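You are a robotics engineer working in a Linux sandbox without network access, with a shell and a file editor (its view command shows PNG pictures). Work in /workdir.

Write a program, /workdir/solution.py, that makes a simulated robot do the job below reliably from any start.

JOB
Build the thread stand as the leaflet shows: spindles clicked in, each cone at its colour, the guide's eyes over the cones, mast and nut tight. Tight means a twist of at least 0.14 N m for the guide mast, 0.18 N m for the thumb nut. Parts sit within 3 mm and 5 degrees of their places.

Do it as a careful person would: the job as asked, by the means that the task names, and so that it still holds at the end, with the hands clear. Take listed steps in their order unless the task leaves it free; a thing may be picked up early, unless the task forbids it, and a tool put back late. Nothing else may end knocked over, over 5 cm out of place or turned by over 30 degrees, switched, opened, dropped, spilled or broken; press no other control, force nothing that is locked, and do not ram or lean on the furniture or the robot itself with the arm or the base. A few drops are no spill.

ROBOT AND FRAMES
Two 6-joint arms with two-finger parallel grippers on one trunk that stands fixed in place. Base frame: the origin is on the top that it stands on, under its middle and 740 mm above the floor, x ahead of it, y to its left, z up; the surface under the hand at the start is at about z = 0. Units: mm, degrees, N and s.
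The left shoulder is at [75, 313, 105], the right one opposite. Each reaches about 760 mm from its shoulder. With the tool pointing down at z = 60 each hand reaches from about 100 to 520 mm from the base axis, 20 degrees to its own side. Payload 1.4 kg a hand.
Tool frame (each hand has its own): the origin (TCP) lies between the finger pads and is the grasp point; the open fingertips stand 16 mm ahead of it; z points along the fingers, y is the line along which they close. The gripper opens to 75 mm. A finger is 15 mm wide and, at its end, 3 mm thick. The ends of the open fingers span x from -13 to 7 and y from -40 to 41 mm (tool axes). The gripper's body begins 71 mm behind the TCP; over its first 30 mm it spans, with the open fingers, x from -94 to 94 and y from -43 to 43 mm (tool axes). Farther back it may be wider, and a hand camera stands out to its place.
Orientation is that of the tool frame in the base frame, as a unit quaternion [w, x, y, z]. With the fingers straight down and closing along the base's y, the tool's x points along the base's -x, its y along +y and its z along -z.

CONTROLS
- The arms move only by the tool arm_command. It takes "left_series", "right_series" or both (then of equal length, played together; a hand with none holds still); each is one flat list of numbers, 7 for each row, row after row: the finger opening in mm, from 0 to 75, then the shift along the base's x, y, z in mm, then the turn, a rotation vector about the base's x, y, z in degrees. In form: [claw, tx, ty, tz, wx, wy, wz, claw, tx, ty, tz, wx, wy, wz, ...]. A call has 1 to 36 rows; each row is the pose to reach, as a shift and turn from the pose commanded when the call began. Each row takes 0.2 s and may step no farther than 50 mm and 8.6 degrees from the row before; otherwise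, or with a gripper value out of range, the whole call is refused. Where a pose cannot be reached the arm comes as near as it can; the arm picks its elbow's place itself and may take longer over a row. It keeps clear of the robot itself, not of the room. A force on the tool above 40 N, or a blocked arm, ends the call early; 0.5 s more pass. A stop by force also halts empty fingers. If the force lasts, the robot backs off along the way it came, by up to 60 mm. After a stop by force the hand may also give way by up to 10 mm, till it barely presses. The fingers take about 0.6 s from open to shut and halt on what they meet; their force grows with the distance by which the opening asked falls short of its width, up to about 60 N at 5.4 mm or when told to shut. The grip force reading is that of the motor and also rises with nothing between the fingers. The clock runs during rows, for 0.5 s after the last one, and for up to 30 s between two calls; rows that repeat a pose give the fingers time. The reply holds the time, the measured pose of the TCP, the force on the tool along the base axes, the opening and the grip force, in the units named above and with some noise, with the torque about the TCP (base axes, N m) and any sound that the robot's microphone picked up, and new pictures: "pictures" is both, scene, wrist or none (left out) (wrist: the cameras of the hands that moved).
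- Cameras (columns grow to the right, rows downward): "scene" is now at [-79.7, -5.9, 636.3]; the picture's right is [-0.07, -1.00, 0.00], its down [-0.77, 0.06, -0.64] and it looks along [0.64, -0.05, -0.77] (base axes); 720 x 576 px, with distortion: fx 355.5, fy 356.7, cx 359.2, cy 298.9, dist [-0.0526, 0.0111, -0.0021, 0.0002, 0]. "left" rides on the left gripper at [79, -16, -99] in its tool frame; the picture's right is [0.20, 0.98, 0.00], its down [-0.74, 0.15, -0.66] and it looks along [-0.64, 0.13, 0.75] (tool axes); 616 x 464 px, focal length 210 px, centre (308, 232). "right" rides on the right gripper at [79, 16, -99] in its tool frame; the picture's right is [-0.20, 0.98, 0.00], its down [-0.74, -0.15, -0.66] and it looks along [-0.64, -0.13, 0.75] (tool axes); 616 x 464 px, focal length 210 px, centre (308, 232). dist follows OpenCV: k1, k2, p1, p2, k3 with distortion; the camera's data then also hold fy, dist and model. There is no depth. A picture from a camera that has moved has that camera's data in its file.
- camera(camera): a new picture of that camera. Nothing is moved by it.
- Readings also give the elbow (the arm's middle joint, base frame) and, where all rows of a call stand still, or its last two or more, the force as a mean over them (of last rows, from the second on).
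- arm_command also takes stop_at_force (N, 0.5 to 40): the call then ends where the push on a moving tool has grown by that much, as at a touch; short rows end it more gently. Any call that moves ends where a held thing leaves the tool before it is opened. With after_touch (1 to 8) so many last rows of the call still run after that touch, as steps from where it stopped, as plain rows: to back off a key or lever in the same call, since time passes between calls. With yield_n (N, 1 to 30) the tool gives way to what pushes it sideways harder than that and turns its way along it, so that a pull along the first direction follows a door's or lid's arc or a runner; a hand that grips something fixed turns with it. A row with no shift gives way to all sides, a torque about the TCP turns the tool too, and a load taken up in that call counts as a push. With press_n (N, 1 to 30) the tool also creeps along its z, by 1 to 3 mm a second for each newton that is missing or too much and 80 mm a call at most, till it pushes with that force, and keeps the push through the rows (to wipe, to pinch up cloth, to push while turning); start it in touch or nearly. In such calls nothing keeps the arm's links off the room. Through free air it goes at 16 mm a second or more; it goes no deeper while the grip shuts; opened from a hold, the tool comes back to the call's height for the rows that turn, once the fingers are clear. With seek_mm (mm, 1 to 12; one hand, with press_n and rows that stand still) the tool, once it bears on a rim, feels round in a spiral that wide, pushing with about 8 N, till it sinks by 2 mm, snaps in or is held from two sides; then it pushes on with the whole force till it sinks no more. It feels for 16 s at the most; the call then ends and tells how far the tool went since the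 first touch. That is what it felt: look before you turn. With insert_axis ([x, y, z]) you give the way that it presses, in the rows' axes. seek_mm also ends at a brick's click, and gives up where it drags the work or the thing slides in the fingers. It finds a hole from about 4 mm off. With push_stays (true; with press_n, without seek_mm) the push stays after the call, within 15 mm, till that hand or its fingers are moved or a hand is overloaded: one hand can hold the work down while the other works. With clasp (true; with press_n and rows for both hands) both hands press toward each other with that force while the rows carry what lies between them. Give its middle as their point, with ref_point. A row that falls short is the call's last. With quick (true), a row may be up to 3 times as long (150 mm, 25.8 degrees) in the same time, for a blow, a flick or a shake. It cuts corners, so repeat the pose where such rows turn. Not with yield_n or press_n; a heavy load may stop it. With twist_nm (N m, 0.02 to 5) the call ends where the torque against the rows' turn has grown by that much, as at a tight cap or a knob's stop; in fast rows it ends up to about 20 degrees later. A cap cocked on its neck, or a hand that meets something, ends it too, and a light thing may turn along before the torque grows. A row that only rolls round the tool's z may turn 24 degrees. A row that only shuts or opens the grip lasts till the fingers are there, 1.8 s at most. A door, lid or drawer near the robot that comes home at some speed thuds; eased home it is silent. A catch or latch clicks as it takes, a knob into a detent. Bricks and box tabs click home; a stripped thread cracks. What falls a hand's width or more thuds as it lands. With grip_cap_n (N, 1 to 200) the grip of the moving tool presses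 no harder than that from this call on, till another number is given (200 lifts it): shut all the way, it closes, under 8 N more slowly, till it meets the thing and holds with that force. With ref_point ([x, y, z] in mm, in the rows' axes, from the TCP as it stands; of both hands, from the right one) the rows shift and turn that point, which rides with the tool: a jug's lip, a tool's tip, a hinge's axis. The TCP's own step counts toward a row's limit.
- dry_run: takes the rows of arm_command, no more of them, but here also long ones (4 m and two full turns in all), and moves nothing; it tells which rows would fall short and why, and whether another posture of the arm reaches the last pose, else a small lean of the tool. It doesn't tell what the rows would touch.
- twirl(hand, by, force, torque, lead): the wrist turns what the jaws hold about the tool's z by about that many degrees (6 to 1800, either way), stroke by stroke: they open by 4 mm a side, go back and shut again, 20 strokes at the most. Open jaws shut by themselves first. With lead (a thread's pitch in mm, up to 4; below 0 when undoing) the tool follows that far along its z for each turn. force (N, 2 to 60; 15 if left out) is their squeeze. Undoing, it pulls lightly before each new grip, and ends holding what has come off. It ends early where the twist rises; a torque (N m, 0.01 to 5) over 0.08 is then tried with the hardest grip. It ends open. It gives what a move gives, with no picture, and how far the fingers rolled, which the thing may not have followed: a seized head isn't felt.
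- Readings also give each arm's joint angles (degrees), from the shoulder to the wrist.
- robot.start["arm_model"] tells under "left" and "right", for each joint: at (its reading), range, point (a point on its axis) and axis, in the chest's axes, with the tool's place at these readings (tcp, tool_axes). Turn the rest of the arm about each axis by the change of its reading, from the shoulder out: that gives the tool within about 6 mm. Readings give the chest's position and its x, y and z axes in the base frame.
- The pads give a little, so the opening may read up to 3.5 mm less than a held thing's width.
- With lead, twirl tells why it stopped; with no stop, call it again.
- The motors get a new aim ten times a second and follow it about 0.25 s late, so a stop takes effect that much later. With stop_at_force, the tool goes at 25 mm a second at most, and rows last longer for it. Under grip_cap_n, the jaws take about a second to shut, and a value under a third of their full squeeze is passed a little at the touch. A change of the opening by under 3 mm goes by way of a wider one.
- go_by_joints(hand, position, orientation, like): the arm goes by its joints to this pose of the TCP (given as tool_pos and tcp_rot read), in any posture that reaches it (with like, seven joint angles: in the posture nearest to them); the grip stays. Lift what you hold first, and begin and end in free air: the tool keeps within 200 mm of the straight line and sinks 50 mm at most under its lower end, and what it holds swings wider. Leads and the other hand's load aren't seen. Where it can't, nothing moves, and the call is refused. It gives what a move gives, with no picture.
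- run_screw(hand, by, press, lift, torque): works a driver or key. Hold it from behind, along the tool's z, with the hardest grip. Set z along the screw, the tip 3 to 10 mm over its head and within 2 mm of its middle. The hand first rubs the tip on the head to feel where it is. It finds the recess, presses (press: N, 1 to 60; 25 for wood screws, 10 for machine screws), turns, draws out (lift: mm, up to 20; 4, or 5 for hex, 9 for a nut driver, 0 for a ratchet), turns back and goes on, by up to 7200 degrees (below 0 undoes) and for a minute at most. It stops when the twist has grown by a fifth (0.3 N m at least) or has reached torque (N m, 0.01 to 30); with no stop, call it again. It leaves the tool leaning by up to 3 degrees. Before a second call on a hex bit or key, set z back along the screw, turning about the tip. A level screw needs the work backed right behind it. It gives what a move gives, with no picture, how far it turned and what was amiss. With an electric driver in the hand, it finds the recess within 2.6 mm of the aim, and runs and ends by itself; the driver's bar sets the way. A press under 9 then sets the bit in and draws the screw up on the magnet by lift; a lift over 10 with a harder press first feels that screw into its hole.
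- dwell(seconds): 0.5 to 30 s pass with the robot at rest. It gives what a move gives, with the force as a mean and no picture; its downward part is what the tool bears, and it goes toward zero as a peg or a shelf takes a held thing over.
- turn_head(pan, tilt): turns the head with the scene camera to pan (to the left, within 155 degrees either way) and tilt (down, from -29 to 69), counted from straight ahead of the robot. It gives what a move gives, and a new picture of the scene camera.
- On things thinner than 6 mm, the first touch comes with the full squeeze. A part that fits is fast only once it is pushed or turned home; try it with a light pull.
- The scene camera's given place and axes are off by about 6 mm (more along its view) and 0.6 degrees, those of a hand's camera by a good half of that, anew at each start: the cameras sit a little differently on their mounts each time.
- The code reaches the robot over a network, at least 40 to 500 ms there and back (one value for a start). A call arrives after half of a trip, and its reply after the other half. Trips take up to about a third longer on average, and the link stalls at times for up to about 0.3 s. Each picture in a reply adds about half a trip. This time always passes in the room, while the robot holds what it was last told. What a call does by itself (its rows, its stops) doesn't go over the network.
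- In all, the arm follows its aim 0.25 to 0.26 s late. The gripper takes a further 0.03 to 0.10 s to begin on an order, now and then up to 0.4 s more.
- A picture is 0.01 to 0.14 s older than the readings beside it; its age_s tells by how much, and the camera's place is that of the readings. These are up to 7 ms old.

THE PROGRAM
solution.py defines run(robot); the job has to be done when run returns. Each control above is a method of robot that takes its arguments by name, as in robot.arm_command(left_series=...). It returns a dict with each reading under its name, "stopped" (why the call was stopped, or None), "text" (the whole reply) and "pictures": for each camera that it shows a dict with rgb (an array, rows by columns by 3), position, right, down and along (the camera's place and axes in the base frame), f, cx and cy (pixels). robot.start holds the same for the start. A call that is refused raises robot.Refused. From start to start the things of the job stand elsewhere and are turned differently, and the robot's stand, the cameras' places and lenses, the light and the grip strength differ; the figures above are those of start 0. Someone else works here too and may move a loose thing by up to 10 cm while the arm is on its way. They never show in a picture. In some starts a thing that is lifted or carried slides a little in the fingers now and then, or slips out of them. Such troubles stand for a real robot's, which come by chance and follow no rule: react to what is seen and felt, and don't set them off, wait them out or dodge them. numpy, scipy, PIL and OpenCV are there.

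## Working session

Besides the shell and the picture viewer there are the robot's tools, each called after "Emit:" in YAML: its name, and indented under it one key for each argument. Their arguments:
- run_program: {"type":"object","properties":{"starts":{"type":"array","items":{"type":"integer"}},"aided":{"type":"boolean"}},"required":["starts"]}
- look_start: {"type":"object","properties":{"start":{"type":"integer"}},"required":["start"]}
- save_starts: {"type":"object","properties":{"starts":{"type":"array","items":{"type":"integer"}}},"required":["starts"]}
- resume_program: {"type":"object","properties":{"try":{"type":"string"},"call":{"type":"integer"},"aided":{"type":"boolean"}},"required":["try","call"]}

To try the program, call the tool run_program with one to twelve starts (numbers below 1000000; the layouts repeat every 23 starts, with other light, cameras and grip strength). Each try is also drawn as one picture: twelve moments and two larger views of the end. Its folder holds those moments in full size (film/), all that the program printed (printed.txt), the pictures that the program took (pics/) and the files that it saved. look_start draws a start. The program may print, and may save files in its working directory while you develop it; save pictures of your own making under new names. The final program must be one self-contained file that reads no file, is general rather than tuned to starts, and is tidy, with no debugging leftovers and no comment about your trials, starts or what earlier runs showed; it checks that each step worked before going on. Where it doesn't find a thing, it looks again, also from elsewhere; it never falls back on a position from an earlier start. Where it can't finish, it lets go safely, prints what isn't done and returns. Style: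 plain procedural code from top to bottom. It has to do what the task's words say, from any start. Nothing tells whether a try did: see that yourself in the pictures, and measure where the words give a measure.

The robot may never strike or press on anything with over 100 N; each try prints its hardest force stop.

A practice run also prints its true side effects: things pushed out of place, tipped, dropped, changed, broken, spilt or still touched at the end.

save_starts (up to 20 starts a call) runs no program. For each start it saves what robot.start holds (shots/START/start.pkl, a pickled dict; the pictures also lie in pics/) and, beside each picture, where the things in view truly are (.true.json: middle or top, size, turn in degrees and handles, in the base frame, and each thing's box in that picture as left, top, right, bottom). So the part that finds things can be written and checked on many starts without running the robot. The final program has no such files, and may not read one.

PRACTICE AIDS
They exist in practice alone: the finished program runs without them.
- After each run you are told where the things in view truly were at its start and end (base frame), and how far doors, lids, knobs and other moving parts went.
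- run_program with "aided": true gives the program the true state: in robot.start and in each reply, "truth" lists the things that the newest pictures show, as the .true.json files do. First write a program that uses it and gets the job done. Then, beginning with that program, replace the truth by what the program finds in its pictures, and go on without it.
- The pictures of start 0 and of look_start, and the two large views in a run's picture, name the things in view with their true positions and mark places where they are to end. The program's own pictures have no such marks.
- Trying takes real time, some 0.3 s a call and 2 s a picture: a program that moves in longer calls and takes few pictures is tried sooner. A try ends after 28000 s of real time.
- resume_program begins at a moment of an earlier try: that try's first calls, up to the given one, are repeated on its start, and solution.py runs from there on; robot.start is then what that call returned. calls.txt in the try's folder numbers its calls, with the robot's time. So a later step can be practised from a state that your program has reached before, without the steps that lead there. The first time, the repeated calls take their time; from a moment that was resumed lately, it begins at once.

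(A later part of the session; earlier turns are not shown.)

```bash
cd /workdir; cat src/p6_looking.py src/p7_planning.py src/p8_handling.py src/p9_job.py
```

```text
# ------------------------------------------------------------------ looking

def snap(camera):
    return make_view(camera, act("camera", camera=camera)["pictures"][camera])


def looseness(name):
    """How far a part may have slid or been nudged since the last look."""
    kind, holder = PARTS[name]["kind"], PARTS[name]["holder"]
    if holder in SIDE:
        return np.r_[3, 0.4, 3, np.array([1.5, 5, 1.5] if kind != "guide" else [4, 5, 4]) * DEG]
    if holder == "plate":
        return pose_spread(0, 0, 0, 4 * (kind == "guide"))
    return pose_spread(1, 0.3, 4, 0) if kind == "spindle" else pose_spread(5, 0, 0, 3)


def look(camera, *first, reach=np.inf):
    """Takes a picture and fits the named parts, then the others within reach. Returns the view with what it showed."""
    view = snap(camera)
    eye = camera_pose(view)[0]
    others = sorted(PARTS, key=lambda name: (name != "plate", PARTS[name]["kind"] in ("spindle", "mast"),
                                             norm(part_pose(name)[0] - eye)))
    view["seen"] = {}
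    for name in [*first, *others]:
        if name not in view["seen"] and (name in first or norm(part_pose(name)[0] - eye) < reach):
            view["seen"][name] = measure(view, name, loose=looseness(name) * (name in first))
    dbg("  look", camera, " ".join(f"{n}:{'?YN'[[None, True, False].index(s)]}" + ("(" + view.get("fits", {}).get(n, "") + ")") * (n in first or s is False) for n, s in view["seen"].items() if s is not None or n in first))
    return view


def bearing(hand, place):
    return np.arctan2(place[1] - SHOULDER[hand][1], place[0] - SHOULDER[hand][0])


def tool_axes(yaw, tilt):
    """The tool pointing down, tilted toward the yaw's direction, with its fingers closing level."""
    return rot_z(yaw) @ rot_y(np.pi - tilt)


def viewpoint(hand, spot, aside, tilt, nearest, margin=35):
    """Joint angles from which the hand's camera sees a spot, from as near as there is room; None if there are none."""
    room, axes = room_for(hand), tool_axes(bearing(hand, spot) + aside, tilt)
    for distance in range(nearest, 480, 25):
        joints = joints_for(hand, (spot - axes @ [55 - 0.26 * distance, 0, distance], axes))
        joints = np.clip(joints, JOINT_LOW + 4 * DEG, JOINT_HIGH - 4 * DEG)
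        if room(joints) > margin and abs(joints[0]) < 100 * DEG:
            return joints
    return None


def survey():
    """Parks the arms and looks over the table until the plate and all parts are found."""
    for hand in SIDE:
        park(hand)
    for pan in (5, 30, -20):
        act("turn_head", pan=pan, tilt=55)
        view = look("scene")
        if not view["seen"].get("plate") and not find_plate(view):
            continue
        if "leaflet" not in BOXES:
            find_leaflet(view)
        find_missing(view, missing())
        if not missing():
            return
    if "plate" not in PARTS:
        raise Trouble("the base plate is not in sight")


def calibrate(hand):
    """Looks at the known parts from several postures, which tells the arm's and the camera's errors."""
    places = np.array([part_pose(name)[0] for name in PARTS])
    own = places[np.argsort(norm(places - SHOULDER[hand] - [300, 0, 0], axis=1))[:6]].mean(0)
    plate = part_pose("plate")[0]
    for spot, aside, tilt, nearest in ((plate, 0, 40, 330), (plate, 50, 35, 260), (own, 55, 30, 220),
                                       (own, -55, 30, 170), (own, 0, 15, 120), (plate, -55, 25, 120), (plate, 10, 10, 90)):
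        joints = viewpoint(hand, spot, aside * SIDE[hand] * DEG, tilt * DEG, nearest, 30 + nearest / 8)
        if joints is not None:
            travel(hand, joints)
            view = look(hand, "plate", reach=600)
            if any(view["seen"].values()):
                find_missing(view, [name for name in missing() if name not in PARTS])


# ------------------------------------------------------------------ choosing how to hold a part

GRIPS = {
    "mast": dict(height=155, width=28, opening=54, depth=4, rise=60, tilt=45),
    "spindle": dict(height=84, width=12, opening=32, depth=6, rise=50, tilt=25),
    "pad": dict(height=8, width=55.6, opening=75, depth=0, rise=35, tilt=30),
    "adapter": dict(height=9, width=35, opening=58, depth=0, rise=50, tilt=30),
    "guide": dict(height=10, width=30, opening=52, depth=1, rise=35, tilt=35),
    "nut": dict(height=18, width=30, opening=54, depth=2, rise=40, tilt=45),
    **{colour: dict(height=80, width=43, opening=68, depth=4, rise=55, tilt=35) for colour in COLOURS},
}
TILTS = np.arange(-20, 81, 10) * DEG
SPINS = np.arange(0, 360, 15) * DEG
QUARTERS = np.arange(4) * np.pi / 2


def spun(pose, angle):
    return pose[0], pose[1] @ rot_z(angle)


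def grip_pose(kind, tilt, spin):
    """The tool's pose in the frame of a part that it grips."""
    axes, grip = tool_axes(spin, tilt), GRIPS[kind]
    return grip["height"] * UP - axes @ [1.5 - 0.7 * grip["depth"], 0, 11.5 - grip["depth"]], axes


def stance_cost(hand, pose, opening, rise, world):
    """How awkward and tight a tool pose is, with the way straight up from it; infinite where it won't do."""
    stops = [joints_for(hand, raised(pose, height)) for height in (rise, 0)]
    margin = min(map(joint_margin, stops))
    palm = pose[0] - pose[1] @ TOOL - SHOULDER[hand]
    if margin < 1.5 * DEG or norm(palm[:2]) < 70 or abs(stops[1][0]) > 115 * DEG:
        return np.inf
    balls = [arm_balls(hand, joints, opening) for joints in np.linspace(*stops, int(rise / 70) + 2)]
    body = gaps_to(np.vstack([group for groups in balls for group in groups[1:4]]), world)
    if body.min() < 4:
        return np.inf
    fingers = gaps_to(np.vstack([groups[4] for groups in balls]), world)
    if fingers.min() < -2 or fingers[:len(world[0])].min() < 0.5:
        return np.inf
    return (8 * np.exp(-body / 8).sum() + 4 * np.exp(-fingers[:len(world[0])] / 4).sum() + 3 * np.exp(-margin / (6 * DEG))
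            + 0.4 * (stops[1][4] ** 2 + stops[1][5] ** 2))


def pick_costs(hand, name, tilt, world):
    """The cost of gripping a part at this tilt, for each spin around its axis."""
    kind, pose = PARTS[name]["kind"], part_pose(name)
    spins = SPINS[abs(wrap(SPINS, np.pi / 2)) < 20 * DEG] if kind == "guide" else SPINS
    return {spin: stance_cost(hand, chain(pose, grip_pose(kind, tilt, spin)), GRIPS[kind]["opening"],
                              GRIPS[kind]["rise"], world) for spin in spins}


def place_costs(hand, kind, grip, seat, world):
    """The cost of setting a part that is so gripped on a seat, for each spin that the part may have there."""
    return {spin: stance_cost(hand, chain(seat_pose(seat, seat["stop"], spin), grip), GRIPS[kind]["width"] + 14,
                              max(seat["entry"] - seat["stop"] + 15, GRIPS[kind]["rise"] - 10), world)
            for spin in (QUARTERS if kind == "guide" else SPINS)}


def seat_on(base, place, entry, stop=0.0):
    """Where a part belongs on a base. It meets its pin or hole at the height entry, and is let go at stop."""
    return dict(base=base, pose=(np.array(place, float), np.eye(3)), entry=entry, stop=stop)


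def seat_pose(seat, height=0.0, spin=0.0):
    return raised(spun(chain(frame_of(seat["base"]), seat["pose"]), spin), height)


def best_grip(names, seat):
    """The cheapest way to bring one of these like parts to a seat: cost, name, hand and grip."""
    kind, best = PARTS[names[0]]["kind"], (np.inf, None, None, None)
    worlds = {name: surroundings(name) for name in names}
    for hand in sorted(SIDE, key=lambda hand: norm(part_pose(names[0])[0] - SHOULDER[hand])):
        for tilt in sorted(TILTS, key=lambda tilt: abs(tilt / DEG - GRIPS[kind]["tilt"])):
            liking, placing = ((tilt / DEG - GRIPS[kind]["tilt"]) / 30) ** 2, None
            for name in names if liking < best[0] else ():
                costs = pick_costs(hand, name, tilt, worlds[name])
                for spin in sorted(costs, key=costs.get)[:6 if kind == "guide" else 1]:
                    grip = grip_pose(kind, tilt, spin)
                    if liking + costs[spin] < best[0]:
                        if placing is None or kind == "guide":
                            placing = min(place_costs(hand, kind, grip, seat, worlds[name]).values())
                        if liking + costs[spin] + placing < best[0]:
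                            best = liking + costs[spin] + placing, name, hand, grip
    return best


# ------------------------------------------------------------------ picking up

def miss_of(pose, goal):
    """The shift and turn from a pose to a goal."""
    return np.r_[goal[0] - pose[0], turn_vector(goal[1] @ pose[1].T)]


def settle(hand, pose_of, goal, spread, tries=5):
    """Nudges the arm until a pose that rides with the tool is within a spread of its goal."""
    allowed = np.diag(1 / spread)
    for attempt in range(tries):
        miss = miss_of(pose_of(), goal)
        dbg("   miss", miss[:3], miss[3:] / DEG)
        if norm(allowed @ miss) < 1:
            break
        nudge(hand, pose_of()[0], miss, allowed)


def shift(hand, goal, speed=0.5, learn=True):
    follow(hand, straight(hand, goal, speed), learn)


def note_grasp(hand, name):
    """The part now rides with the hand, and the shut fingers have centred it between them."""
    hand_over(name, hand)
    doubt(name, np.r_[0.7, 2.5, 0.7, np.array([2, 1.2, 2]) * DEG])

    def pinched():
        return chain(own_pose(name), (GRIPS[PARTS[name]["kind"]]["height"] * UP, np.eye(3)))
    rates, (place, axes) = sensitivity(pinched, [name]), pinched()
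    rows = np.array([rates[1], np.cross(axes[:, 2], [0, 1, 0]) @ rates[3:]])
    information = np.diag(1 / np.array([0.3, 0.4 * DEG]) ** 2)
    fuse(rows, information, -information @ [place[1], axes[1, 2]])


def pick(hand, name, grip):
    """Takes a part up and makes sure of how it lies in the fingers."""
    kind = PARTS[name]["kind"]
    rise, width = GRIPS[kind]["rise"], GRIPS[kind]["width"]
    park(OTHER[hand])
    ARMS[hand]["grip"] = GRIPS[kind]["opening"]
    travel(hand, joints_for(hand, raised(chain(part_pose(name), grip), rise)))
    before = part_pose(name)
    seen = look(hand, name, reach=280)["seen"]
    dbg("  hover", part_pose(name)[0] - before[0])
    if not seen[name]:
        raise Trouble(f"the {kind} is not where it was")
    shift(hand, raised(chain(part_pose(name), grip), 3), 0.3)
    before = part_pose(name)
    seen = look(hand, name, reach=0)["seen"]
    dbg("  down", part_pose(name)[0] - before[0])
    settle(hand, lambda: tool_pose(hand), chain(part_pose(name), grip), pose_spread(1.2, 1.2, 1.5, 4))
    set_grip(hand, 0)
    dbg("gap", ARMS[hand]["gap"], miss_of(tool_pose(hand), chain(part_pose(name), grip))[:3])
    if abs(ARMS[hand]["gap"] + 1.5 - width) > 5:
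        raise Trouble(f"the fingers missed the {kind}")
    note_grasp(hand, name)
    shift(hand, raised(tool_pose(hand), rise), 0.3)
    before = own_pose(name)
    seen = look(hand, name, reach=0)["seen"]
    dbg("  held", ARMS[hand]["gap"], miss_of(before, own_pose(name)) / np.r_[1, 1, 1, DEG, DEG, DEG])


# ------------------------------------------------------------------ setting down

def carrying(hand, goal):
    """The tool's pose that brings the held part to a pose."""
    return chain(goal, invert(own_pose(held_by(hand))))


def height_over(name, seat):
    return (part_pose(name)[0] - seat_pose(seat)[0])[2]


def check_hold(hand, *also):
    """Makes sure that the part is still in the fingers, and sees how it lies there."""
    name = held_by(hand)
    if ARMS[hand]["gap"] < 4:
        raise Trouble(f"the {name} slipped out of the fingers")
    seen = look(hand, name, *also, reach=0)["seen"]
    if seen[name] is False:
        raise Trouble(f"the {name} has shifted in the fingers")


def insert(hand, name, seat, spread):
    """Carries the held part over its seat and lowers it into the hole or onto the pin."""
    kind, entry = PARTS[name]["kind"], seat["entry"]
    costs = place_costs(hand, kind, invert(own_pose(name)), seat, surroundings(name))
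    spin = min(costs, key=costs.get)
    if costs[spin] == np.inf:
        raise Trouble(f"the {name} is held so that it can't be set in place")
    below = ["plate"] + [other for other, part in PARTS.items() if part["holder"] == "plate"
                         and norm((part_pose(other)[0] - seat_pose(seat)[0])[:2]) < 10]
    travel(hand, joints_for(hand, carrying(hand, seat_pose(seat, entry + 15, spin))))
    check_hold(hand, *below)
    for attempt in range(10):
        shift(hand, carrying(hand, seat_pose(seat, entry + 4, spin)), 0.2)
        check_hold(hand, *below)
        aside = 0.6 * np.sqrt(max(attempt - 1, 0)) * rot_z(2.4 * attempt)[:, 0]
        place, axes = seat_pose(seat, 0, spin)
        goal = place + aside, axes
        settle(hand, lambda: part_pose(name), raised(goal, entry + 3), spread)
        for push in (8, 14):
            shift(hand, carrying(hand, raised(goal, entry - push)), 0.08, learn=False)
            dbg("  lowered", miss_of(seat_pose(seat, entry), part_pose(name))[:3], ARMS[hand]["force"])
            if height_over(name, seat) < entry - 3.5:
                check_hold(hand, *below)
                dbg("  lowered", miss_of(seat_pose(seat, entry), part_pose(name))[:3], lean(part_pose(name)) / DEG)
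                if height_over(name, seat) < entry - 3:
                    return goal
    raise Trouble(f"the {name} does not go on")


def press(hand, point, force):
    """Presses straight down at a point for a moment. Returns the reply."""
    joints = ARMS[hand]["joints"]
    way = np.linalg.solve(jacobian(hand, joints, point), np.r_[-UP, 0, 0, 0])
    rest, push = joints + leads(hand, joints, way), pushing(hand, joints, point, -force * UP)
    reply = play(hand, [rest + share * push for share in (0.2, 0.4, 0.6, 0.8, 1, 1)])
    dbg("  press", force, ARMS[hand]["force"], miss_of(pose_at(hand, joints), tool_pose(hand))[:3])
    relax(hand)
    return reply


def let_go(hand, name, holder):
    """Opens the fingers and draws them up, clear of the part."""
    grip = GRIPS[PARTS[name]["kind"]]
    if PARTS[name]["holder"] == hand:
        hand_over(name, holder)
    set_grip(hand, min(grip["width"] + 20, 75))
    joints = ARMS[hand]["joints"]
    follow(hand, paced(hand, [lifted(hand, joints, height) for height in np.linspace(0, grip["rise"], 6)], 0.4))


def confirm(hand, name, seat, spread):
    """Looks at a part that was let go, and tells how far it is from its seat."""
    yaw = heading(own_pose(name)[1])
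    set_part(name, PARTS[name]["kind"], spun(seat["pose"], yaw), spread, seat["base"])
    seen = look(hand, "plate", name, reach=220)["seen"][name]
    miss = miss_of(seat_pose(seat, 0, yaw), part_pose(name))
    dbg("PLACED", name, seen, miss[:3], miss[3:] / DEG, wrap(heading(own_pose(name)[1]), np.pi / 2) / DEG)
    return miss


def click_in(hand, name, seat):
    goal = insert(hand, name, seat, pose_spread(0.6, 2.5, 1, 10))
    shift(hand, carrying(hand, goal), 0.08, learn=False)
    for force in (6, 12, 18, 24):
        reply = press(hand, part_pose(name)[0], force)
        dbg("  depth", height_over(name, seat))
        check_hold(hand, "plate")
        dbg("  depth", height_over(name, seat))
        if "click" in reply["text"]:
            break
    let_go(hand, name, "plate")
    confirm(hand, name, seat, pose_spread(0.2, 2, 0.5, 0))


def slide_on(hand, name, seat):
    guide = PARTS[name]["kind"] == "guide"
    goal = insert(hand, name, seat, pose_spread(0.6, 2.5, 1.5, 1.5) if guide else pose_spread(1.1, 3, 2, 10))
    shift(hand, carrying(hand, raised(goal, seat["stop"] - 2)), 0.15, learn=False)
    dbg("  down", miss_of(seat_pose(seat, seat["stop"]), part_pose(name))[:3], ARMS[hand]["force"])
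    check_hold(hand, "plate")
    dbg("  down", miss_of(seat_pose(seat, seat["stop"]), part_pose(name))[:3], lean(part_pose(name)) / DEG)
    let_go(hand, name, "plate")
    confirm(hand, name, seat, pose_spread(1, 3, 1, 3))


def screw_on(hand, name, seat):
    kind, arm = PARTS[name]["kind"], ARMS[hand]
    goal = insert(hand, name, seat, pose_spread(0.6, 2.5, 1, 10))
    shift(hand, carrying(hand, goal), 0.08, learn=False)
    height, axes = height_over(name, seat), tool_pose(hand)[1]
    grip = invert(own_pose(name))
    grip = chain((np.zeros(3), rot_z(np.arctan2(grip[1][0, 1], grip[1][1, 1]))), grip)
    middle = bearing(hand, goal[0])
    hand_over(name, "plate")

    def joints_at(angle):
        return joints_for(hand, chain((goal[0] + height * UP, rot_z(angle)), grip))

    def angle_now():
        across = tool_pose(hand)[1][:, 1]
        return middle + wrap(np.arctan2(-across[0], across[1]) - middle)

    def arc(end, speed):
        return paced(hand, [joints_at(angle) for angle in np.linspace(angle_now(), end, 30)], speed)
    goal = seat_pose(seat)
    span = [angle for angle in middle + np.arange(-80, 81, 2) * DEG if joint_margin(joints_at(angle)) > 5 * DEG]
    dbg("screw", height, span[0] / DEG, span[-1] / DEG, angle_now() / DEG)
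    for stroke in range(40):
        before, path = angle_now(), arc(span[0], 0.7)
        commands = [command + pushing(hand, joints, goal[0], -2 * UP) for command, joints in zip(led(hand, path), path)]
        reply = play(hand, commands + [commands[-1]], twist_nm=0.25)
        dbg("  stroke", stroke, (before - angle_now()) / DEG, reply[hand + "_wrist_torque"], miss_of(goal, chain(tool_pose(hand), invert(grip)))[:3], arm["gap"])
        if not reply["stopped"]:
            relax(hand)
        set_grip(hand, GRIPS[kind]["width"] + 18)
        set_part(name, kind, raised(seat["pose"], height), pose_spread(0.2, 1, 0.2, 0), "plate")
        look(hand, *(["mast", "guide"] if kind == "nut" else []), name, "plate", reach=0)
        height = height_over(name, seat)
        dbg("  height", height, wrap(heading(own_pose("guide")[1]), np.pi / 2) / DEG)
        keep_state()
        if reply["stopped"] and stroke > 3:
            break
        follow(hand, arc(span[-1], 1))
        set_grip(hand, 0, 20)
    let_go(hand, name, "plate")
    confirm(hand, name, seat, pose_spread(0.2, 1, 0.2, 0))


# ------------------------------------------------------------------ the job

JOB = {}


def loose_parts(kind):
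    return [name for name, part in PARTS.items() if part["kind"] == kind and part["holder"] is None]


def install(kind, seat, fasten):
    for attempt in range(4):
        keep_state(f"{kind} {seat['pose'][0]}")
        cost, name, hand, grip = best_grip(loose_parts(kind), seat)
        dbg("PLAN", name, hand, cost, np.arctan2(-grip[1][2, 0], -grip[1][2, 2]) / DEG if name else None)
        if name is None:
            return
        try:
            pick(hand, name, grip)
            fasten(hand, name, seat)
            return
        except Trouble as trouble:
            print(trouble)
            dbg("TROUBLE", trouble)
            if held_by(hand):
                snap("scene"), snap(hand)
                raise
            set_grip(hand, GRIPS[kind]["opening"])
            survey()


def run(robot):
    start_belief()
    start_arms(robot)
    for hand in SIDE:
        park_high(hand)
    survey()
    for hand in SIDE:
        park(OTHER[hand])
        calibrate(hand)
    dbg("missing", missing())
    corners = sorted(HOLE_OFFSET * CORNERS, key=lambda corner: -norm(part_pose("plate")[0] + corner - SHOULDER["left"]))
    install("mast", seat_on("plate", (0, 0, 0), 13), screw_on)
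    for corner in corners:
        install("spindle", seat_on("plate", corner - 12 * UP, 12), click_in)
    for corner in corners:
        install("pad", seat_on("plate", corner, 94, 32), slide_on)
    for corner in corners:
        install("adapter", seat_on("plate", corner + 10 * UP, 84, 22), slide_on)
    for k in (0, 1, 3, 2):
        install(PARTS["plate"]["colours"][k], seat_on("plate", HOLE_OFFSET * CORNERS[k] + 10 * UP, 84), slide_on)
    install("guide", seat_on("plate", 165 * UP, 26), slide_on)
    install("nut", seat_on("plate", 181 * UP, 10), screw_on)
    for hand in SIDE:
        park(hand)
```

```bash
cd /workdir; wc -l runs/014_start*/dbg.txt; ls runs/014_start0 | grep -v state; grep -E "PLAN|PLACED|TROUBLE|TEXT|press|depth|stroke|height|STOPPED|REFUSED|screw" runs/014_start0/dbg.txt | cut -c1-170
```

```text
   708 runs/014_start0/dbg.txt
   760 runs/014_start13/dbg.txt
   789 runs/014_start19/dbg.txt
    54 runs/014_start9/dbg.txt
  2311 total
calls.txt
dbg.txt
film
film.png
log.pkl
pics
printed.txt
solution.py
[51] PLAN mast right 0.11 40.00
[82] screw 3.30 -13.74 114.26 44.72
[83] STOPPED stopped in row 8 (right hand): the torque grew by the amount asked; the commanded pose is now the measured one
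[83] TEXT stopped in row 8 (right hand): the torque grew by the amount asked; the commanded pose is now the measured one
[84]   stroke 0 28.08 [0.08, 0.1, -0.06] [ 0.92 -0.82  3.11] 26.30
[86]   height 4.72 14.58
[89]   stroke 1 127.43 [-0.06, 0.02, 0.08] [ 1.89 -1.34 10.34] 26.60
[92]   height 4.58 14.58
[95]   stroke 2 127.61 [-0.03, 0.07, 0.05] [ 0.11 -0.97  5.43] 27.40
[98]   height 4.15 14.58
[101]   stroke 3 127.38 [-0.04, 0.1, 0.05] [-0.98 -2.03  2.73] 27.40
[104]   height 3.77 14.58
[107]   stroke 4 127.61 [0.0, 0.03, 0.07] [ 0.05 -1.73  2.47] 27.00
[110]   height 3.29 14.58
[113]   stroke 5 127.42 [-0.1, 0.05, 0.08] [-0.94 -1.92  1.33] 26.60
[116]   height 2.83 14.58
[119]   stroke 6 127.28 [-0.07, 0.07, 0.02] [-0.22 -2.38 -0.46] 27.00
[122]   height 2.38 14.58
[125]   stroke 7 127.86 [-0.02, 0.09, 0.09] [ 0.11 -1.25  3.18] 27.40
[128]   height 2.00 14.58
[131]   stroke 8 127.96 [-0.07, 0.12, 0.08] [-0.42 -2.29 -0.47] 27.40
[134]   height 1.64 14.58
[137]   stroke 9 127.24 [-0.05, 0.07, 0.08] [-1.83 -1.55 -0.26] 27.00
[140]   height 1.14 14.58
[143]   stroke 10 127.38 [-0.06, 0.03, 0.05] [-0.37 -2.06 -0.78] 27.00
[146]   height 0.63 14.58
[149]   stroke 11 127.44 [-0.06, -0.04, 0.13] [-0.37 -2.07 -0.79] 27.40
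[152]   height 0.23 14.58
[155] STOPPED stopped in row 11 (right hand): the torque grew by the amount asked; the commanded pose is now the measured one
[155] TEXT stopped in row 11 (right hand): the torque grew by the amount asked; the commanded pose is now the measured one
[156]   stroke 12 45.59 [0.1, 0.09, -0.11] [ 3.02 -1.83 -0.71] 27.00
[158]   height 0.08 14.58
[161] PLACED mast True [ 0.01 -0.01 -0.11] [-0.   -0.11 -0.  ] 0.00
[161] PLAN spindle 0 left 2.45 20.00
[188] TEXT heard: snap
[188]   press 6 [ 2.8 -1.4  6.7] [-1.64 -1.08 -1.22]
[189]   depth 1.57
[190]   depth 1.69
[191]   press 12 [ 1.5 -0.7 12.5] [-1.27 -0.24 -1.78]
[192]   depth 1.20
[193]   depth 1.62
[194]   press 18 [ 1.1  0.2 16.1] [-2.11 -0.55 -3.15]
[195]   depth 1.45
[196]   depth 1.66
[197]   press 24 [-0.9  1.3 20.9] [-2.16 -0.34 -4.61]
[198]   depth 1.16
[199]   depth 1.60
[202] PLACED spindle 0 True [-0.01  0.02  0.67] [0.1  0.18 0.  ] -15.50
[202] PLAN spindle 1 left 1.73 50.00
[224] TEXT heard: snap
[224]   press 6 [-4.9  4.3 11.9] [-0.71  1.24 -2.78]
[225]   depth 0.51
[226]   depth 0.70
[227]   press 12 [-6.2  4.7 16.4] [-0.96  0.55 -3.  ]
[228]   depth 0.66
[229]   depth 0.70
[230]   press 18 [-6.5  6.2 22.5] [-1.01  2.03 -7.78]
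[231]   depth 0.27
[232]   depth 0.46
[233]   press 24 [-11.5   9.3  29.1] [ -2.95   1.58 -10.61]
[234]   depth 0.50
[235]   depth 0.58
[238] PLACED spindle 1 True [ 0.03  0.05 -0.03] [0.13 0.02 0.  ] 16.05
[238] PLAN spindle 2 left 1.52 50.00
[262] TEXT heard: snap
[262]   press 6 [-4.1  1.9  9.3] [-1.6  -0.07 -2.47]
[263]   depth 0.59
[264]   depth 0.62
[265]   press 12 [-5.7  3.  17.4] [-3.25 -0.24 -2.91]
[266]   depth 0.54
[267]   depth 0.51
[268]   press 18 [-5.7  5.2 21.2] [-3.95 -0.09 -6.43]
[269]   depth 0.43
[270]   depth 0.50
[271]   press 24 [-6.2  7.4 26.2] [-4.11  0.73 -9.03]
[272]   depth 0.47
[273]   depth 0.42
[276] PLACED spindle 2 True [ 0.02  0.03 -0.23] [ 0.13 -0.02  0.  ] 44.97
[276] PLAN spindle 3 left 0.39 40.00
[296] TEXT heard: snap
[296]   press 6 [-1.8  2.2 12.3] [-1.24 -0.16 -1.87]
[297]   depth 0.89
[298]   depth 0.57
[299]   press 12 [-4.5  3.9 16.9] [-0.78  0.27 -4.4 ]
[300]   depth 0.56
[301]   depth 0.58
[302]   press 18 [-8.4  7.9 25.4] [-2.07  0.84 -5.73]
[303]   depth 0.45
[304]   depth 0.62
[305]   press 24 [-10.8  11.1  30.9] [-3.59  2.33 -8.76]
[306]   depth 0.41
[307]   depth 0.56
[310] PLACED spindle 3 True [ 0.04  0.02 -0.2 ] [0.04 0.07 0.  ] 31.97
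[310] PLAN pad 3 right 2.80 40.00
[337] PLACED pad 3 True [-0.15  0.43 -0.97] [-0.79 -0.12  0.  ] 29.90
[337] PLAN pad 2 left 3.87 40.00
[361] PLACED pad 2 True [ 0.33 -0.18 -0.64] [ 0.85 -0.08 -0.  ] 14.71
[361] PLAN pad 1 right 1.49 40.00
[390] PLACED pad 1 True [ 0.45  0.12 -0.63] [-0.55  0.67  0.  ] -15.20
[390] PLAN pad 0 left 1.53 40.00
[415] PLACED pad 0 True [-0.29  0.01 -0.77] [ 0.53  0.55 -0.  ] -14.94
[415] PLAN adapter 0 left 6.68 20.00
[438] PLACED adapter 0 True [0.41 1.13 0.5 ] [ 0.65 -0.4   0.03] -28.34
[438] PLAN adapter 1 left 3.50 40.00
[462] PLACED adapter 1 True [0.52 0.05 0.05] [-0.08 -0.65  0.01] -15.09
[462] PLAN adapter 2 left 2.94 40.00
[485] PLACED adapter 2 True [-0.51 -0.13  0.23] [ 0.91  0.26 -0.  ] -14.76
[485] PLAN adapter 3 left 1.39 40.00
[507] PLACED adapter 3 True [ 0.06  0.55 -0.  ] [ 0.2  -0.42 -0.01] 15.11
[507] PLAN red left 4.93 70.00
[531] PLACED red True [-1.17  0.91  0.57] [ 0.46  0.43 -0.  ] -14.81
[531] PLAN blue right 0.69 50.00
[555] PLACED blue True [ 0.29 -1.08  0.27] [ 0.26  0.08 -0.  ] -15.14
[555] PLAN yellow right 0.94 50.00
[579] PLACED yellow True [-1.71 -0.62  0.3 ] [ 0.01 -0.56 -0.  ] 0.04
[579] PLAN green right 0.14 40.00
[605] PLACED green True [-1.15 -0.09 -0.21] [ 0.05 -0.12 -0.  ] 30.02
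[605] PLAN guide left 1.23 40.00
[632] PLACED guide True [ 0.22 -0.62 -0.08] [-0.65  0.83 -0.19] -0.31
[632] PLAN nut right 1.26 40.00
[659] screw 5.23 -5.71 106.29 59.60
[660]   stroke 0 65.07 [-0.05, 0.07, 0.06] [-0.29  0.45  4.89] 28.10
[663]   height 6.29 -0.38
[666]   stroke 1 111.72 [-0.01, 0.03, 0.08] [0.15 0.48 5.23] 28.40
[669]   height 6.11 -0.33
[672]   stroke 2 111.20 [-0.1, 0.04, 0.08] [-0.52  0.56  9.42] 29.20
[675]   height 5.68 -0.33
[678]   stroke 3 111.80 [0.02, -0.05, 0.03] [1.25 0.45 4.64] 28.40
[681]   height 5.27 -0.35
[684]   stroke 4 111.76 [-0.06, 0.07, 0.07] [0.13 0.04 1.78] 28.40
[687]   height 5.28 -0.32
[690]   stroke 5 111.63 [-0.08, 0.09, 0.06] [-0.11  0.1   0.81] 29.20
[693]   height 4.91 -0.29
[696]   stroke 6 111.43 [-0.02, 0.1, 0.03] [-1.44  0.15  1.93] 29.20
[699]   height 4.61 -0.28
[702]   stroke 7 111.29 [-0.13, 0.01, 0.08] [ 0.25 -0.09  3.64] 28.40
[705]   height 4.43 -0.26
[708]   stroke 8 111.62 [-0.02, 0.11, 0.06] [-0.63 -0.06 -1.44] 28.80
[711]   height 4.01 -0.24
[714]   stroke 9 111.53 [-0.07, -0.04, 0.05] [-0.43  0.31  3.37] 29.20
[717]   height 3.71 -0.23
[720]   stroke 10 111.10 [-0.08, 0.03, 0.05] [-0.61  0.12  0.59] 28.80
[723]   height 3.34 -0.23
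[726]   stroke 11 111.50 [-0.11, 0.08, 0.06] [0.09 0.07 2.97] 28.40
[729]   height 3.02 -0.22
[732]   stroke 12 111.02 [-0.07, 0.0, 0.04] [-0.71  0.14 -1.22] 29.20
[735]   height 2.78 -0.22
[738]   stroke 13 111.37 [-0.1, 0.04, 0.06] [0.36 0.18 4.89] 28.80
[741]   height 2.47 -0.22
[744]   stroke 14 111.51 [-0.01, 0.04, 0.04] [-0.54 -0.28 -3.31] 28.80
[747]   height 2.07 -0.21
[750]   stroke 15 111.33 [-0.12, -0.06, 0.05] [ 0.05  0.08 -0.69] 28.80
[753]   height 1.79 -0.21
[756]   stroke 16 111.55 [-0.04, 0.02, 0.08] [-0.13 -0.09 -2.28] 29.20
[759]   height 1.44 -0.21
[762]   stroke 17 111.45 [-0.1, 0.0, 0.03] [-0.32 -0.09  0.54] 28.40
[765]   height 1.24 -0.20
[768]   stroke 18 111.30 [-0.11, 0.12, 0.06] [-0.87  0.03 -1.66] 28.40
[771]   height 1.24 -0.20
[774]   stroke 19 111.28 [-0.06, 0.07, 0.18] [1.4  0.06 1.75] 28.80
[777]   height 0.90 -0.20
[780] STOPPED stopped in row 5 (right hand): the torque grew by the amount asked; the commanded pose is now the measured one
[780] TEXT stopped in row 5 (right hand): the torque grew by the amount asked; the commanded pose is now the measured one
[781]   stroke 20 14.66 [0.05, 0.12, -0.13] [ 1.12  0.48 -4.97] 28.80
[783]   height 0.90 1.26
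[786] PLACED nut True [ 0.14 -0.03 -1.02] [-0.01  0.07 -0.  ] -0.00
```

View /workdir/runs/014_start0/film.png

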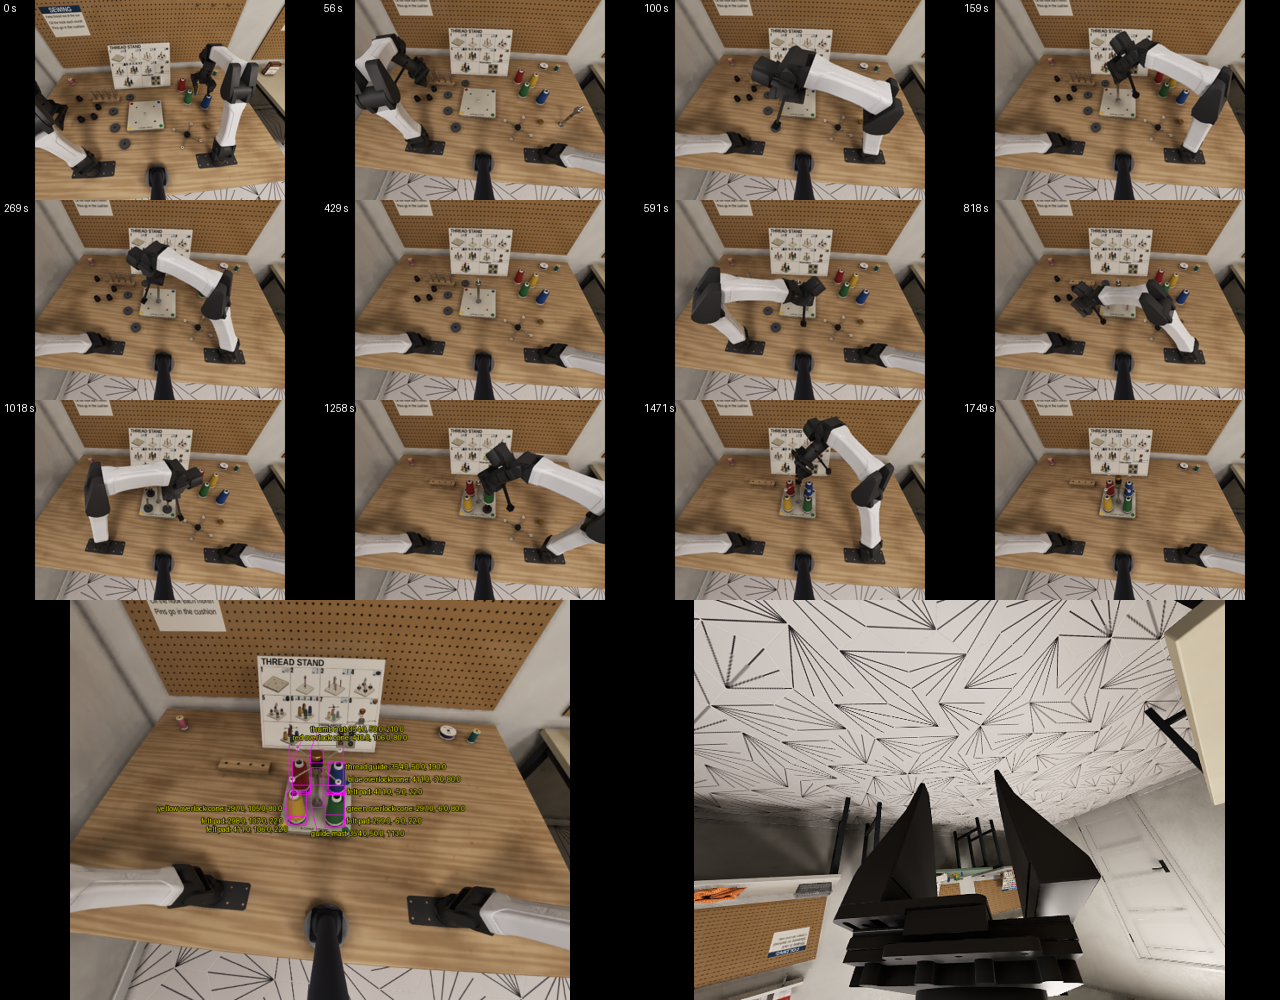

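```bash
cd /workdir; for s in 19 13; do echo == $s; grep -E "PLAN|PLACED|TROUBLE|TEXT|STOPPED|REFUSED|screw|SLID|missing" runs/014_start$s/dbg.txt | cut -c1-150; done; cat runs/014_start9/dbg.txt | tail -30 | cut -c1-200
```

```text
== 19
[45] missing []
[45] PLAN mast left 0.05 50.00
[71] screw 4.36 -88.13 43.87 -14.70
[138] STOPPED stopped in row 15 (left hand): the torque grew by the amount asked; the commanded pose is now the measured one
[138] TEXT stopped in row 15 (left hand): the torque grew by the amount asked; the commanded pose is now the measured one
[144] PLACED mast True [0.02 0.02 0.4 ] [-0.04 -0.01 -0.  ] -0.00
[144] PLAN spindle 3 left 1.80 20.00
[163] TEXT heard: snap
[178] PLACED spindle 3 True [0.   0.01 0.43] [ 0.    0.12 -0.  ] 14.64
[178] PLAN spindle 0 left 2.23 50.00
[201] TEXT heard: snap
[215] PLACED spindle 0 True [ 0.09  0.04 -0.18] [ 0.06 -0.02  0.  ] 0.29
[215] PLAN spindle 1 left 1.76 50.00
[236] TEXT heard: snap
[245] TEXT left hand out of reach, approached as far as the arm can: row 5 (row 5: the arm would meet the robot's body; short by 16.0 mm and 3.0 degre
[250] PLACED spindle 1 True [ 0.01  0.1  -0.73] [ 0.11 -0.03  0.  ] 14.39
[250] PLAN spindle 2 left 0.94 40.00
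[273] TEXT heard: snap
[282] TEXT left hand out of reach, approached as far as the arm can: row 5 (row 5: the arm would meet the robot's body; short by 7.0 mm and 2.0 degree
[283] TEXT left hand out of reach, approached as far as the arm can: row 1 (row 1: the arm would meet the robot's body; short by 20.0 mm and 4.0 degre
[284]   look left spindle 2:Y(0.77/0.59/0.7/1.2 SLID) plate:Y(0.48/0.39/0.6/2.2 SLID)
[286] TEXT left hand out of reach, approached as far as the arm can: row 1 (row 1: the arm would meet the robot's body; short by 18.0 mm and 4.0 degre
[287]   look left plate:Y(0.98/0.57/0.5/1.4 SLID) spindle 2:Y(0.75/0.59/1.0/0.8) adapter 0:Y adapter 2:Y
[287] PLACED spindle 2 True [ 0.06  0.02 -0.11] [0.21 0.05 0.  ] 15.27
[287] PLAN pad 2 left 3.68 10.00
[288] TEXT left hand out of reach, approached as far as the arm can: row 1 (row 1: the arm would meet the robot's body; short by 7.0 mm and 0.0 degree
[309] PLACED pad 2 True [ 0.16  0.1  -0.56] [ 0.15  0.74 -0.  ] 44.94
[309] PLAN pad 0 left 3.91 10.00
[337] PLACED pad 0 True [ 0.37  0.61 -0.83] [-0.22  0.91 -0.01] 14.85
[337] PLAN pad 3 left 2.71 40.00
[360] PLACED pad 3 True [ 0.5   0.62 -0.74] [-0.31  0.92 -0.01] 0.53
[360] PLAN pad 1 left 2.34 40.00
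[383] PLACED pad 1 True [ 0.08 -0.59 -0.67] [0.65 0.8  0.  ] -15.29
[383] PLAN adapter 2 left 3.48 10.00
[386]   look left adapter 2:N(0.21/0.28/1.0/3.9 SLID) plate:Y pad 1:Y pad 0:Y adapter 1:Y spindle 0:Y
[386] TROUBLE the adapter is not where it was
[391] PLAN adapter 2 left 3.46 10.00
[413] PLACED adapter 2 True [ 0.16  0.22 -0.98] [-0.3   0.21  0.01] -44.83
[413] PLAN adapter 1 left 3.68 10.00
[434] PLACED adapter 1 True [ 0.16  0.42 -0.17] [0.1  0.31 0.01] -29.59
[434] PLAN adapter 3 left 2.96 40.00
[439]   look left adapter 3:Y(0.65/0.60/0.8/1.5 SLID)
[447]   look left adapter 3:Y(0.71/0.78/0.8/2.5 SLID)
[460] PLACED adapter 3 True [-0.33 -0.33  0.73] [ 0.38 -0.77  0.02] 0.13
[460] PLAN adapter 0 left 5.10 0.00
[461] TEXT left hand out of reach, approached as far as the arm can: row 18 (row 18: the arm would meet the robot's body; short by 7.0 mm and 1.0 degr
[464] TEXT left hand out of reach, approached as far as the arm can: row 1 (row 1: the arm would meet the robot's body; short by 10.0 mm and 1.0 degre
[466] TEXT left hand out of reach, approached as far as the arm can: row 1 (row 1: the arm would meet the robot's body; short by 14.0 mm and 1.0 degre
[467] TEXT left hand out of reach, approached as far as the arm can: row 1 (row 1: the arm would meet the robot's body; short by 7.0 mm and 1.0 degree
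[468] TEXT left hand out of reach, approached as far as the arm can: row 1 (row 1: the arm would meet the robot's body; short by 8.0 mm and 1.0 degree
[469] TEXT left hand out of reach, approached as far as the arm can: row 1 (row 1: the arm would meet the robot's body; short by 10.0 mm and 1.0 degre
[470] TEXT left hand out of reach, approached as far as the arm can: row 1 (row 1: the arm would meet the robot's body; short by 10.0 mm and 1.0 degre
[471] TROUBLE the fingers missed the adapter
[473] TEXT left hand out of reach, approached as far as the arm can: row 4 (row 4: joint 4 at its end (1 is at the shoulder); short by 19.0 mm and 1.0
[476] PLAN adapter 0 left 5.17 0.00
[477] TEXT left hand out of reach, approached as far as the arm can: row 20 (row 20: the arm would meet the robot's body; short by 10.0 mm and 1.0 deg
[478] REFUSED go_by_joints it found no way there; nothing moved
[480] TEXT left hand out of reach, approached as far as the arm can: row 1 (row 1: the arm would meet the robot's body; short by 5.0 mm and 1.0 degree
[482] TEXT left hand out of reach, approached as far as the arm can: row 1 (row 1: the arm would meet the robot's body; short by 18.0 mm and 2.0 degre
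[483] TEXT left hand out of reach, approached as far as the arm can: row 1 (row 1: the arm would meet the robot's body; short by 11.0 mm and 2.0 degre
[484] TEXT left hand out of reach, approached as far as the arm can: row 1 (row 1: the arm would meet the robot's body; short by 9.0 mm and 2.0 degree
[485] TEXT left hand out of reach, approached as far as the arm can: row 1 (row 1: the arm would meet the robot's body; short by 10.0 mm and 2.0 degre
[486] TEXT left hand out of reach, approached as far as the arm can: row 1 (row 1: the arm would meet the robot's body; short by 8.0 mm and 2.0 degree
[487] TROUBLE the fingers missed the adapter
[489] TEXT left hand out of reach, approached as far as the arm can: row 3 (row 3: joint 4 at its end (1 is at the shoulder); short by 24.0 mm and 0.0
[492] PLAN adapter 0 left 5.19 0.00
[493] TEXT left hand out of reach, approached as far as the arm can: row 20 (row 20: the arm would meet the robot's body; short by 11.0 mm and 1.0 deg
[494] REFUSED go_by_joints it found no way there; nothing moved
[496] TEXT left hand out of reach, approached as far as the arm can: row 1 (row 1: the arm would meet the robot's body; short by 6.0 mm and 1.0 degree
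[498] TEXT left hand out of reach, approached as far as the arm can: row 1 (row 1: the arm would meet the robot's body; short by 19.0 mm and 2.0 degre
[499] TEXT left hand out of reach, approached as far as the arm can: row 1 (row 1: the arm would meet the robot's body; short by 11.0 mm and 1.0 degre
[500] TEXT left hand out of reach, approached as far as the arm can: row 1 (row 1: the arm would meet the robot's body; short by 11.0 mm and 1.0 degre
[501] TEXT left hand out of reach, approached as far as the arm can: row 1 (row 1: the arm would meet the robot's body; short by 8.0 mm and 1.0 degree
[502] TEXT left hand out of reach, approached as far as the arm can: row 1 (row 1: the arm would meet the robot's body; short by 7.0 mm and 1.0 degree
[503] TROUBLE the fingers missed the adapter
[505] TEXT left hand out of reach, approached as far as the arm can: row 3 (row 3: joint 4 at its end (1 is at the shoulder); short by 26.0 mm and 1.0
[508] PLAN adapter 0 left 5.20 0.00
[509] TEXT left hand out of reach, approached as far as the arm can: row 20 (row 20: the arm would meet the robot's body; short by 16.0 mm and 1.0 deg
[510] REFUSED go_by_joints it found no way there; nothing moved
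[512] TEXT left hand out of reach, approached as far as the arm can: row 1 (row 1: the arm would meet the robot's body; short by 11.0 mm and 2.0 degre
[514] TEXT left hand out of reach, approached as far as the arm can: row 1 (row 1: the arm would meet the robot's body; short by 19.0 mm and 2.0 degre
[515] TEXT left hand out of reach, approached as far as the arm can: row 1 (row 1: the arm would meet the robot's body; short by 12.0 mm and 3.0 degre
[516] TEXT left hand out of reach, approached as far as the arm can: row 1 (row 1: the arm would meet the robot's body; short by 11.0 mm and 2.0 degre
[517] TEXT left hand out of reach, approached as far as the arm can: row 1 (row 1: the arm would meet the robot's body; short by 10.0 mm and 2.0 degre
[518] TEXT left hand out of reach, approached as far as the arm can: row 1 (row 1: the arm would meet the robot's body; short by 10.0 mm and 2.0 degre
[519] TROUBLE the fingers missed the adapter
[521] TEXT left hand out of reach, approached as far as the arm can: row 3 (row 3: joint 4 at its end (1 is at the shoulder); short by 18.0 mm and 0.0
[524] PLAN red left 1.89 50.00
[552]   look left red:Y(0.76/0.66/0.8/1.1 SLID) plate:Y(1.00/0.84/0.2/0.7)
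[555] PLACED red True [-0.95  0.46  0.15] [ 0.25  0.13 -0.01] -30.66
[555] PLAN blue right 0.56 50.00
[576]   look right blue:Y(0.71/0.61/0.8/0.8 SLID) plate:Y(0.96/0.81/0.2/0.6)
[579] PLACED blue True [-1.27 -0.43  0.42] [ 0.43 -0.29 -0.01] -29.90
[579] PLAN yellow right 1.56 60.00
[608] PLACED yellow True [-2.14  0.64  1.01] [ 0.06 -0.54 -0.01] -44.81
[608] PLAN green right 0.16 40.00
[637] PLACED green True [-1.94  0.04  0.04] [ 0.22 -0.34  0.  ] 30.32
[637] PLAN guide left 1.11 30.00
[646]   look left guide:Y(0.71/0.46/0.8/0.7 SLID)
[671] PLACED guide True [ 0.08  0.09 -0.25] [-0.26  0.73  0.42] 0.67
[671] PLAN nut left 0.41 40.00
[694]   look left nut:Y(0.76/0.44/0.6/0.9 SLID) plate:?() guide:Y(0.54/0.56/0.9/1.7) mast:Y(0.80/0.62/0.5/1.2)
[695] screw 4.93 -77.76 34.24 -17.23
[816] STOPPED stopped in row 13 (left hand): the torque grew by the amount asked; the commanded pose is now the measured one
[816] TEXT stopped in row 13 (left hand): the torque grew by the amount asked; the commanded pose is now the measured one
[822] PLACED nut True [-0.07 -0.19 -0.56] [ 0.05 -0.01 -0.  ] -0.00
== 13
[49] missing []
[49] PLAN mast left 0.15 40.00
[56] TROUBLE the mast is not where it was
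[66] PLAN mast right 0.44 60.00
[69] TROUBLE the mast is not where it was
[78] PLAN mast right 0.44 60.00
[81] TROUBLE the mast is not where it was
[90] PLAN mast right 0.44 60.00
[93] TROUBLE the mast is not where it was
[102] PLAN spindle 2 left 0.51 30.00
[121] TEXT heard: snap
[136] PLACED spindle 2 True [-0.01 -0.02  1.39] [-0.13  0.15  0.  ] 29.90
[136] PLAN spindle 3 left 0.07 30.00
[158] TEXT heard: snap
[172] PLACED spindle 3 True [0.   0.04 0.53] [-0.01  0.06  0.  ] 29.94
[172] PLAN spindle 0 left 1.08 30.00
[193] TEXT heard: snap
[208] PLACED spindle 0 True [ 0.05 -0.04  1.38] [-0.3   0.08 -0.  ] -19.62
[208] PLAN spindle 1 left 0.57 20.00
[233]   look left spindle 1:Y(0.76/0.64/0.6/1.9 SLID) plate:Y(0.93/0.87/0.7/0.3)
[234] TEXT heard: snap
[248]   look left spindle 1:Y(0.78/0.62/0.6/1.1 SLID) plate:Y(0.92/0.83/0.7/0.5)
[251] PLACED spindle 1 True [-0.01 -0.01  1.04] [-0.13  0.33  0.  ] -30.90
[251] PLAN pad 1 left 1.91 40.00
[275] PLACED pad 1 True [ 0.58  0.22 -0.53] [-0.37  0.88  0.  ] 29.50
[275] PLAN pad 0 left 2.13 40.00
[298] PLACED pad 0 True [ 0.17  0.58 -0.56] [-0.53  0.8   0.  ] 15.10
[298] PLAN pad 2 left 3.45 30.00
[322] PLACED pad 2 True [ 0.24  0.45 -0.64] [-0.95  0.33 -0.  ] 15.13
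[322] PLAN pad 3 left 3.65 40.00
[347] PLACED pad 3 True [ 0.77  0.21 -0.74] [-0.13  0.81  0.  ] -30.01
[347] PLAN adapter 2 left 1.81 40.00
[370] PLACED adapter 2 True [-0.62 -0.28  0.23] [-0.49  0.27 -0.01] 30.02
[370] PLAN adapter 3 left 2.51 30.00
[393] PLACED adapter 3 True [-0.26 -0.35  0.15] [-0.56 -0.3  -0.  ] -14.90
[393] PLAN adapter 1 left 3.43 40.00
[417] PLACED adapter 1 True [-0.09 -0.52  0.29] [-0.43 -0.18 -0.01] -29.67
[417] PLAN adapter 0 left 3.75 30.00
[423] TEXT left hand out of reach, approached as far as the arm can: row 1 (row 1: the arm would meet the robot's body; short by 8.0 mm and 1.0 degree
[424] TEXT left hand out of reach, approached as far as the arm can: row 1 (row 1: the arm would meet the robot's body; short by 6.0 mm and 0.0 degree
[425] TEXT left hand out of reach, approached as far as the arm can: row 1 (row 1: the arm would meet the robot's body; short by 8.0 mm and 1.0 degree
[426] TEXT left hand out of reach, approached as far as the arm can: row 1 (row 1: the arm would meet the robot's body; short by 8.0 mm and 1.0 degree
[427] TEXT left hand out of reach, approached as far as the arm can: row 1 (row 1: the arm would meet the robot's body; short by 9.0 mm and 1.0 degree
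[444] PLACED adapter 0 True [-0.03  0.02 -0.3 ] [0.06 0.02 0.  ] 0.43
[444] PLAN red left 0.55 40.00
[469] PLACED red True [-0.22  0.29 -0.02] [ 0.37 -1.12 -0.01] 14.76
[469] PLAN blue left 0.28 30.00
[490]   look left blue:Y(0.80/0.69/0.8/0.9 SLID) plate:?()
[493] PLACED blue True [-0.43  0.02  0.07] [-0.45 -1.23  0.01] 30.14
[493] PLAN yellow left 1.54 30.00
[515] PLACED yellow True [-0.6   0.81 -0.39] [ 0.57 -0.57 -0.  ] 15.26
[515] PLAN green right 0.32 50.00
[541]   look right green:Y(0.78/0.61/0.8/1.0 SLID) plate:Y(0.90/0.46/0.4/0.7)
[544] PLACED green True [-0.48 -1.15 -0.3 ] [ 0.18 -0.15  0.  ] 30.11
[544] PLAN guide left 0.83 40.00
[559]   look left guide:Y(0.67/0.50/0.8/0.5 SLID) plate:?()
[573] PLACED guide False [0. 0. 0.] [0. 0. 0.] 0.19
[573] PLAN nut left 0.69 40.00
[593] screw 0.41 -41.96 42.04 0.25
[836] PLACED nut False [0. 0. 0.] [0. 0. 0.] 0.00
[22]   look left plate:N(0.95/0.31/0.7/2.1) adapter 1:Y pad 1:Y adapter 3:Y adapter 0:Y pad 3:Y adapter 2:Y pad 2:Y spindle 3:Y spindle 2:Y spindle 1:Y
[25]   look left plate:Y(0.99/0.88/0.2/0.8) adapter 1:Y pad 0:Y adapter 0:Y pad 3:Y adapter 3:Y adapter 2:Y spindle 3:Y spindle 2:N(0.28/0.37/0.8/0.8) spindle 1:Y spindle 0:Y
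[28]   look left plate:Y(0.91/0.74/0.8/1.5) adapter 2:Y pad 2:Y green:Y guide:Y red:Y blue:Y
[31]   look left plate:Y(0.98/0.92/0.7/1.0) adapter 0:Y adapter 2:Y guide:Y green:Y blue:Y
[32] STOPPED stopped in row 29 (left hand): the arm was blocked; the commanded pose is now the measured one
[32] TEXT the left forearm leant on something, up to 37 N
[32] TEXT stops so far: 1
[32] TEXT stopped in row 29 (left hand): the arm was blocked; the commanded pose is now the measured one
[33] TEXT stops so far: 1
[33] Traceback (most recent call last):
  File "solution.py", line 1670, in run
    try: _run(_Logged(robot))
         ~~~~^^^^^^^^^^^^^^^^
  File "solution.py", line 1604, in run
    park(OTHER[hand])
    ~~~~^^^^^^^^^^^^^
  File "solution.py", line 1142, in park
    travel(hand, PARKED[hand])
    ~~~~~~^^^^^^^^^^^^^^^^^^^^
  File "solution.py", line 1136, in travel
    follow(hand, paced(hand, best[1], 1.0), learn=False)
    ~~~~~~^^^^^^^^^^^^^^^^^^^^^^^^^^^^^^^^^^^^^^^^^^^^^^
  File "solution.py", line 1082, in follow
    play(hand, commands + [commands[-1]] * 2 + [rest])
    ~~~~^^^^^^^^^^^^^^^^^^^^^^^^^^^^^^^^^^^^^^^^^^^^^^
  File "solution.py", line 1046, in play
    raise Trouble(f"the {hand} arm was stopped: {reply['stopped']}")
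<run_path>.Trouble: the left arm was stopped: stopped in row 29 (left hand): the arm was blocked; the commanded pose is now the measured one

[33] STATE end
```

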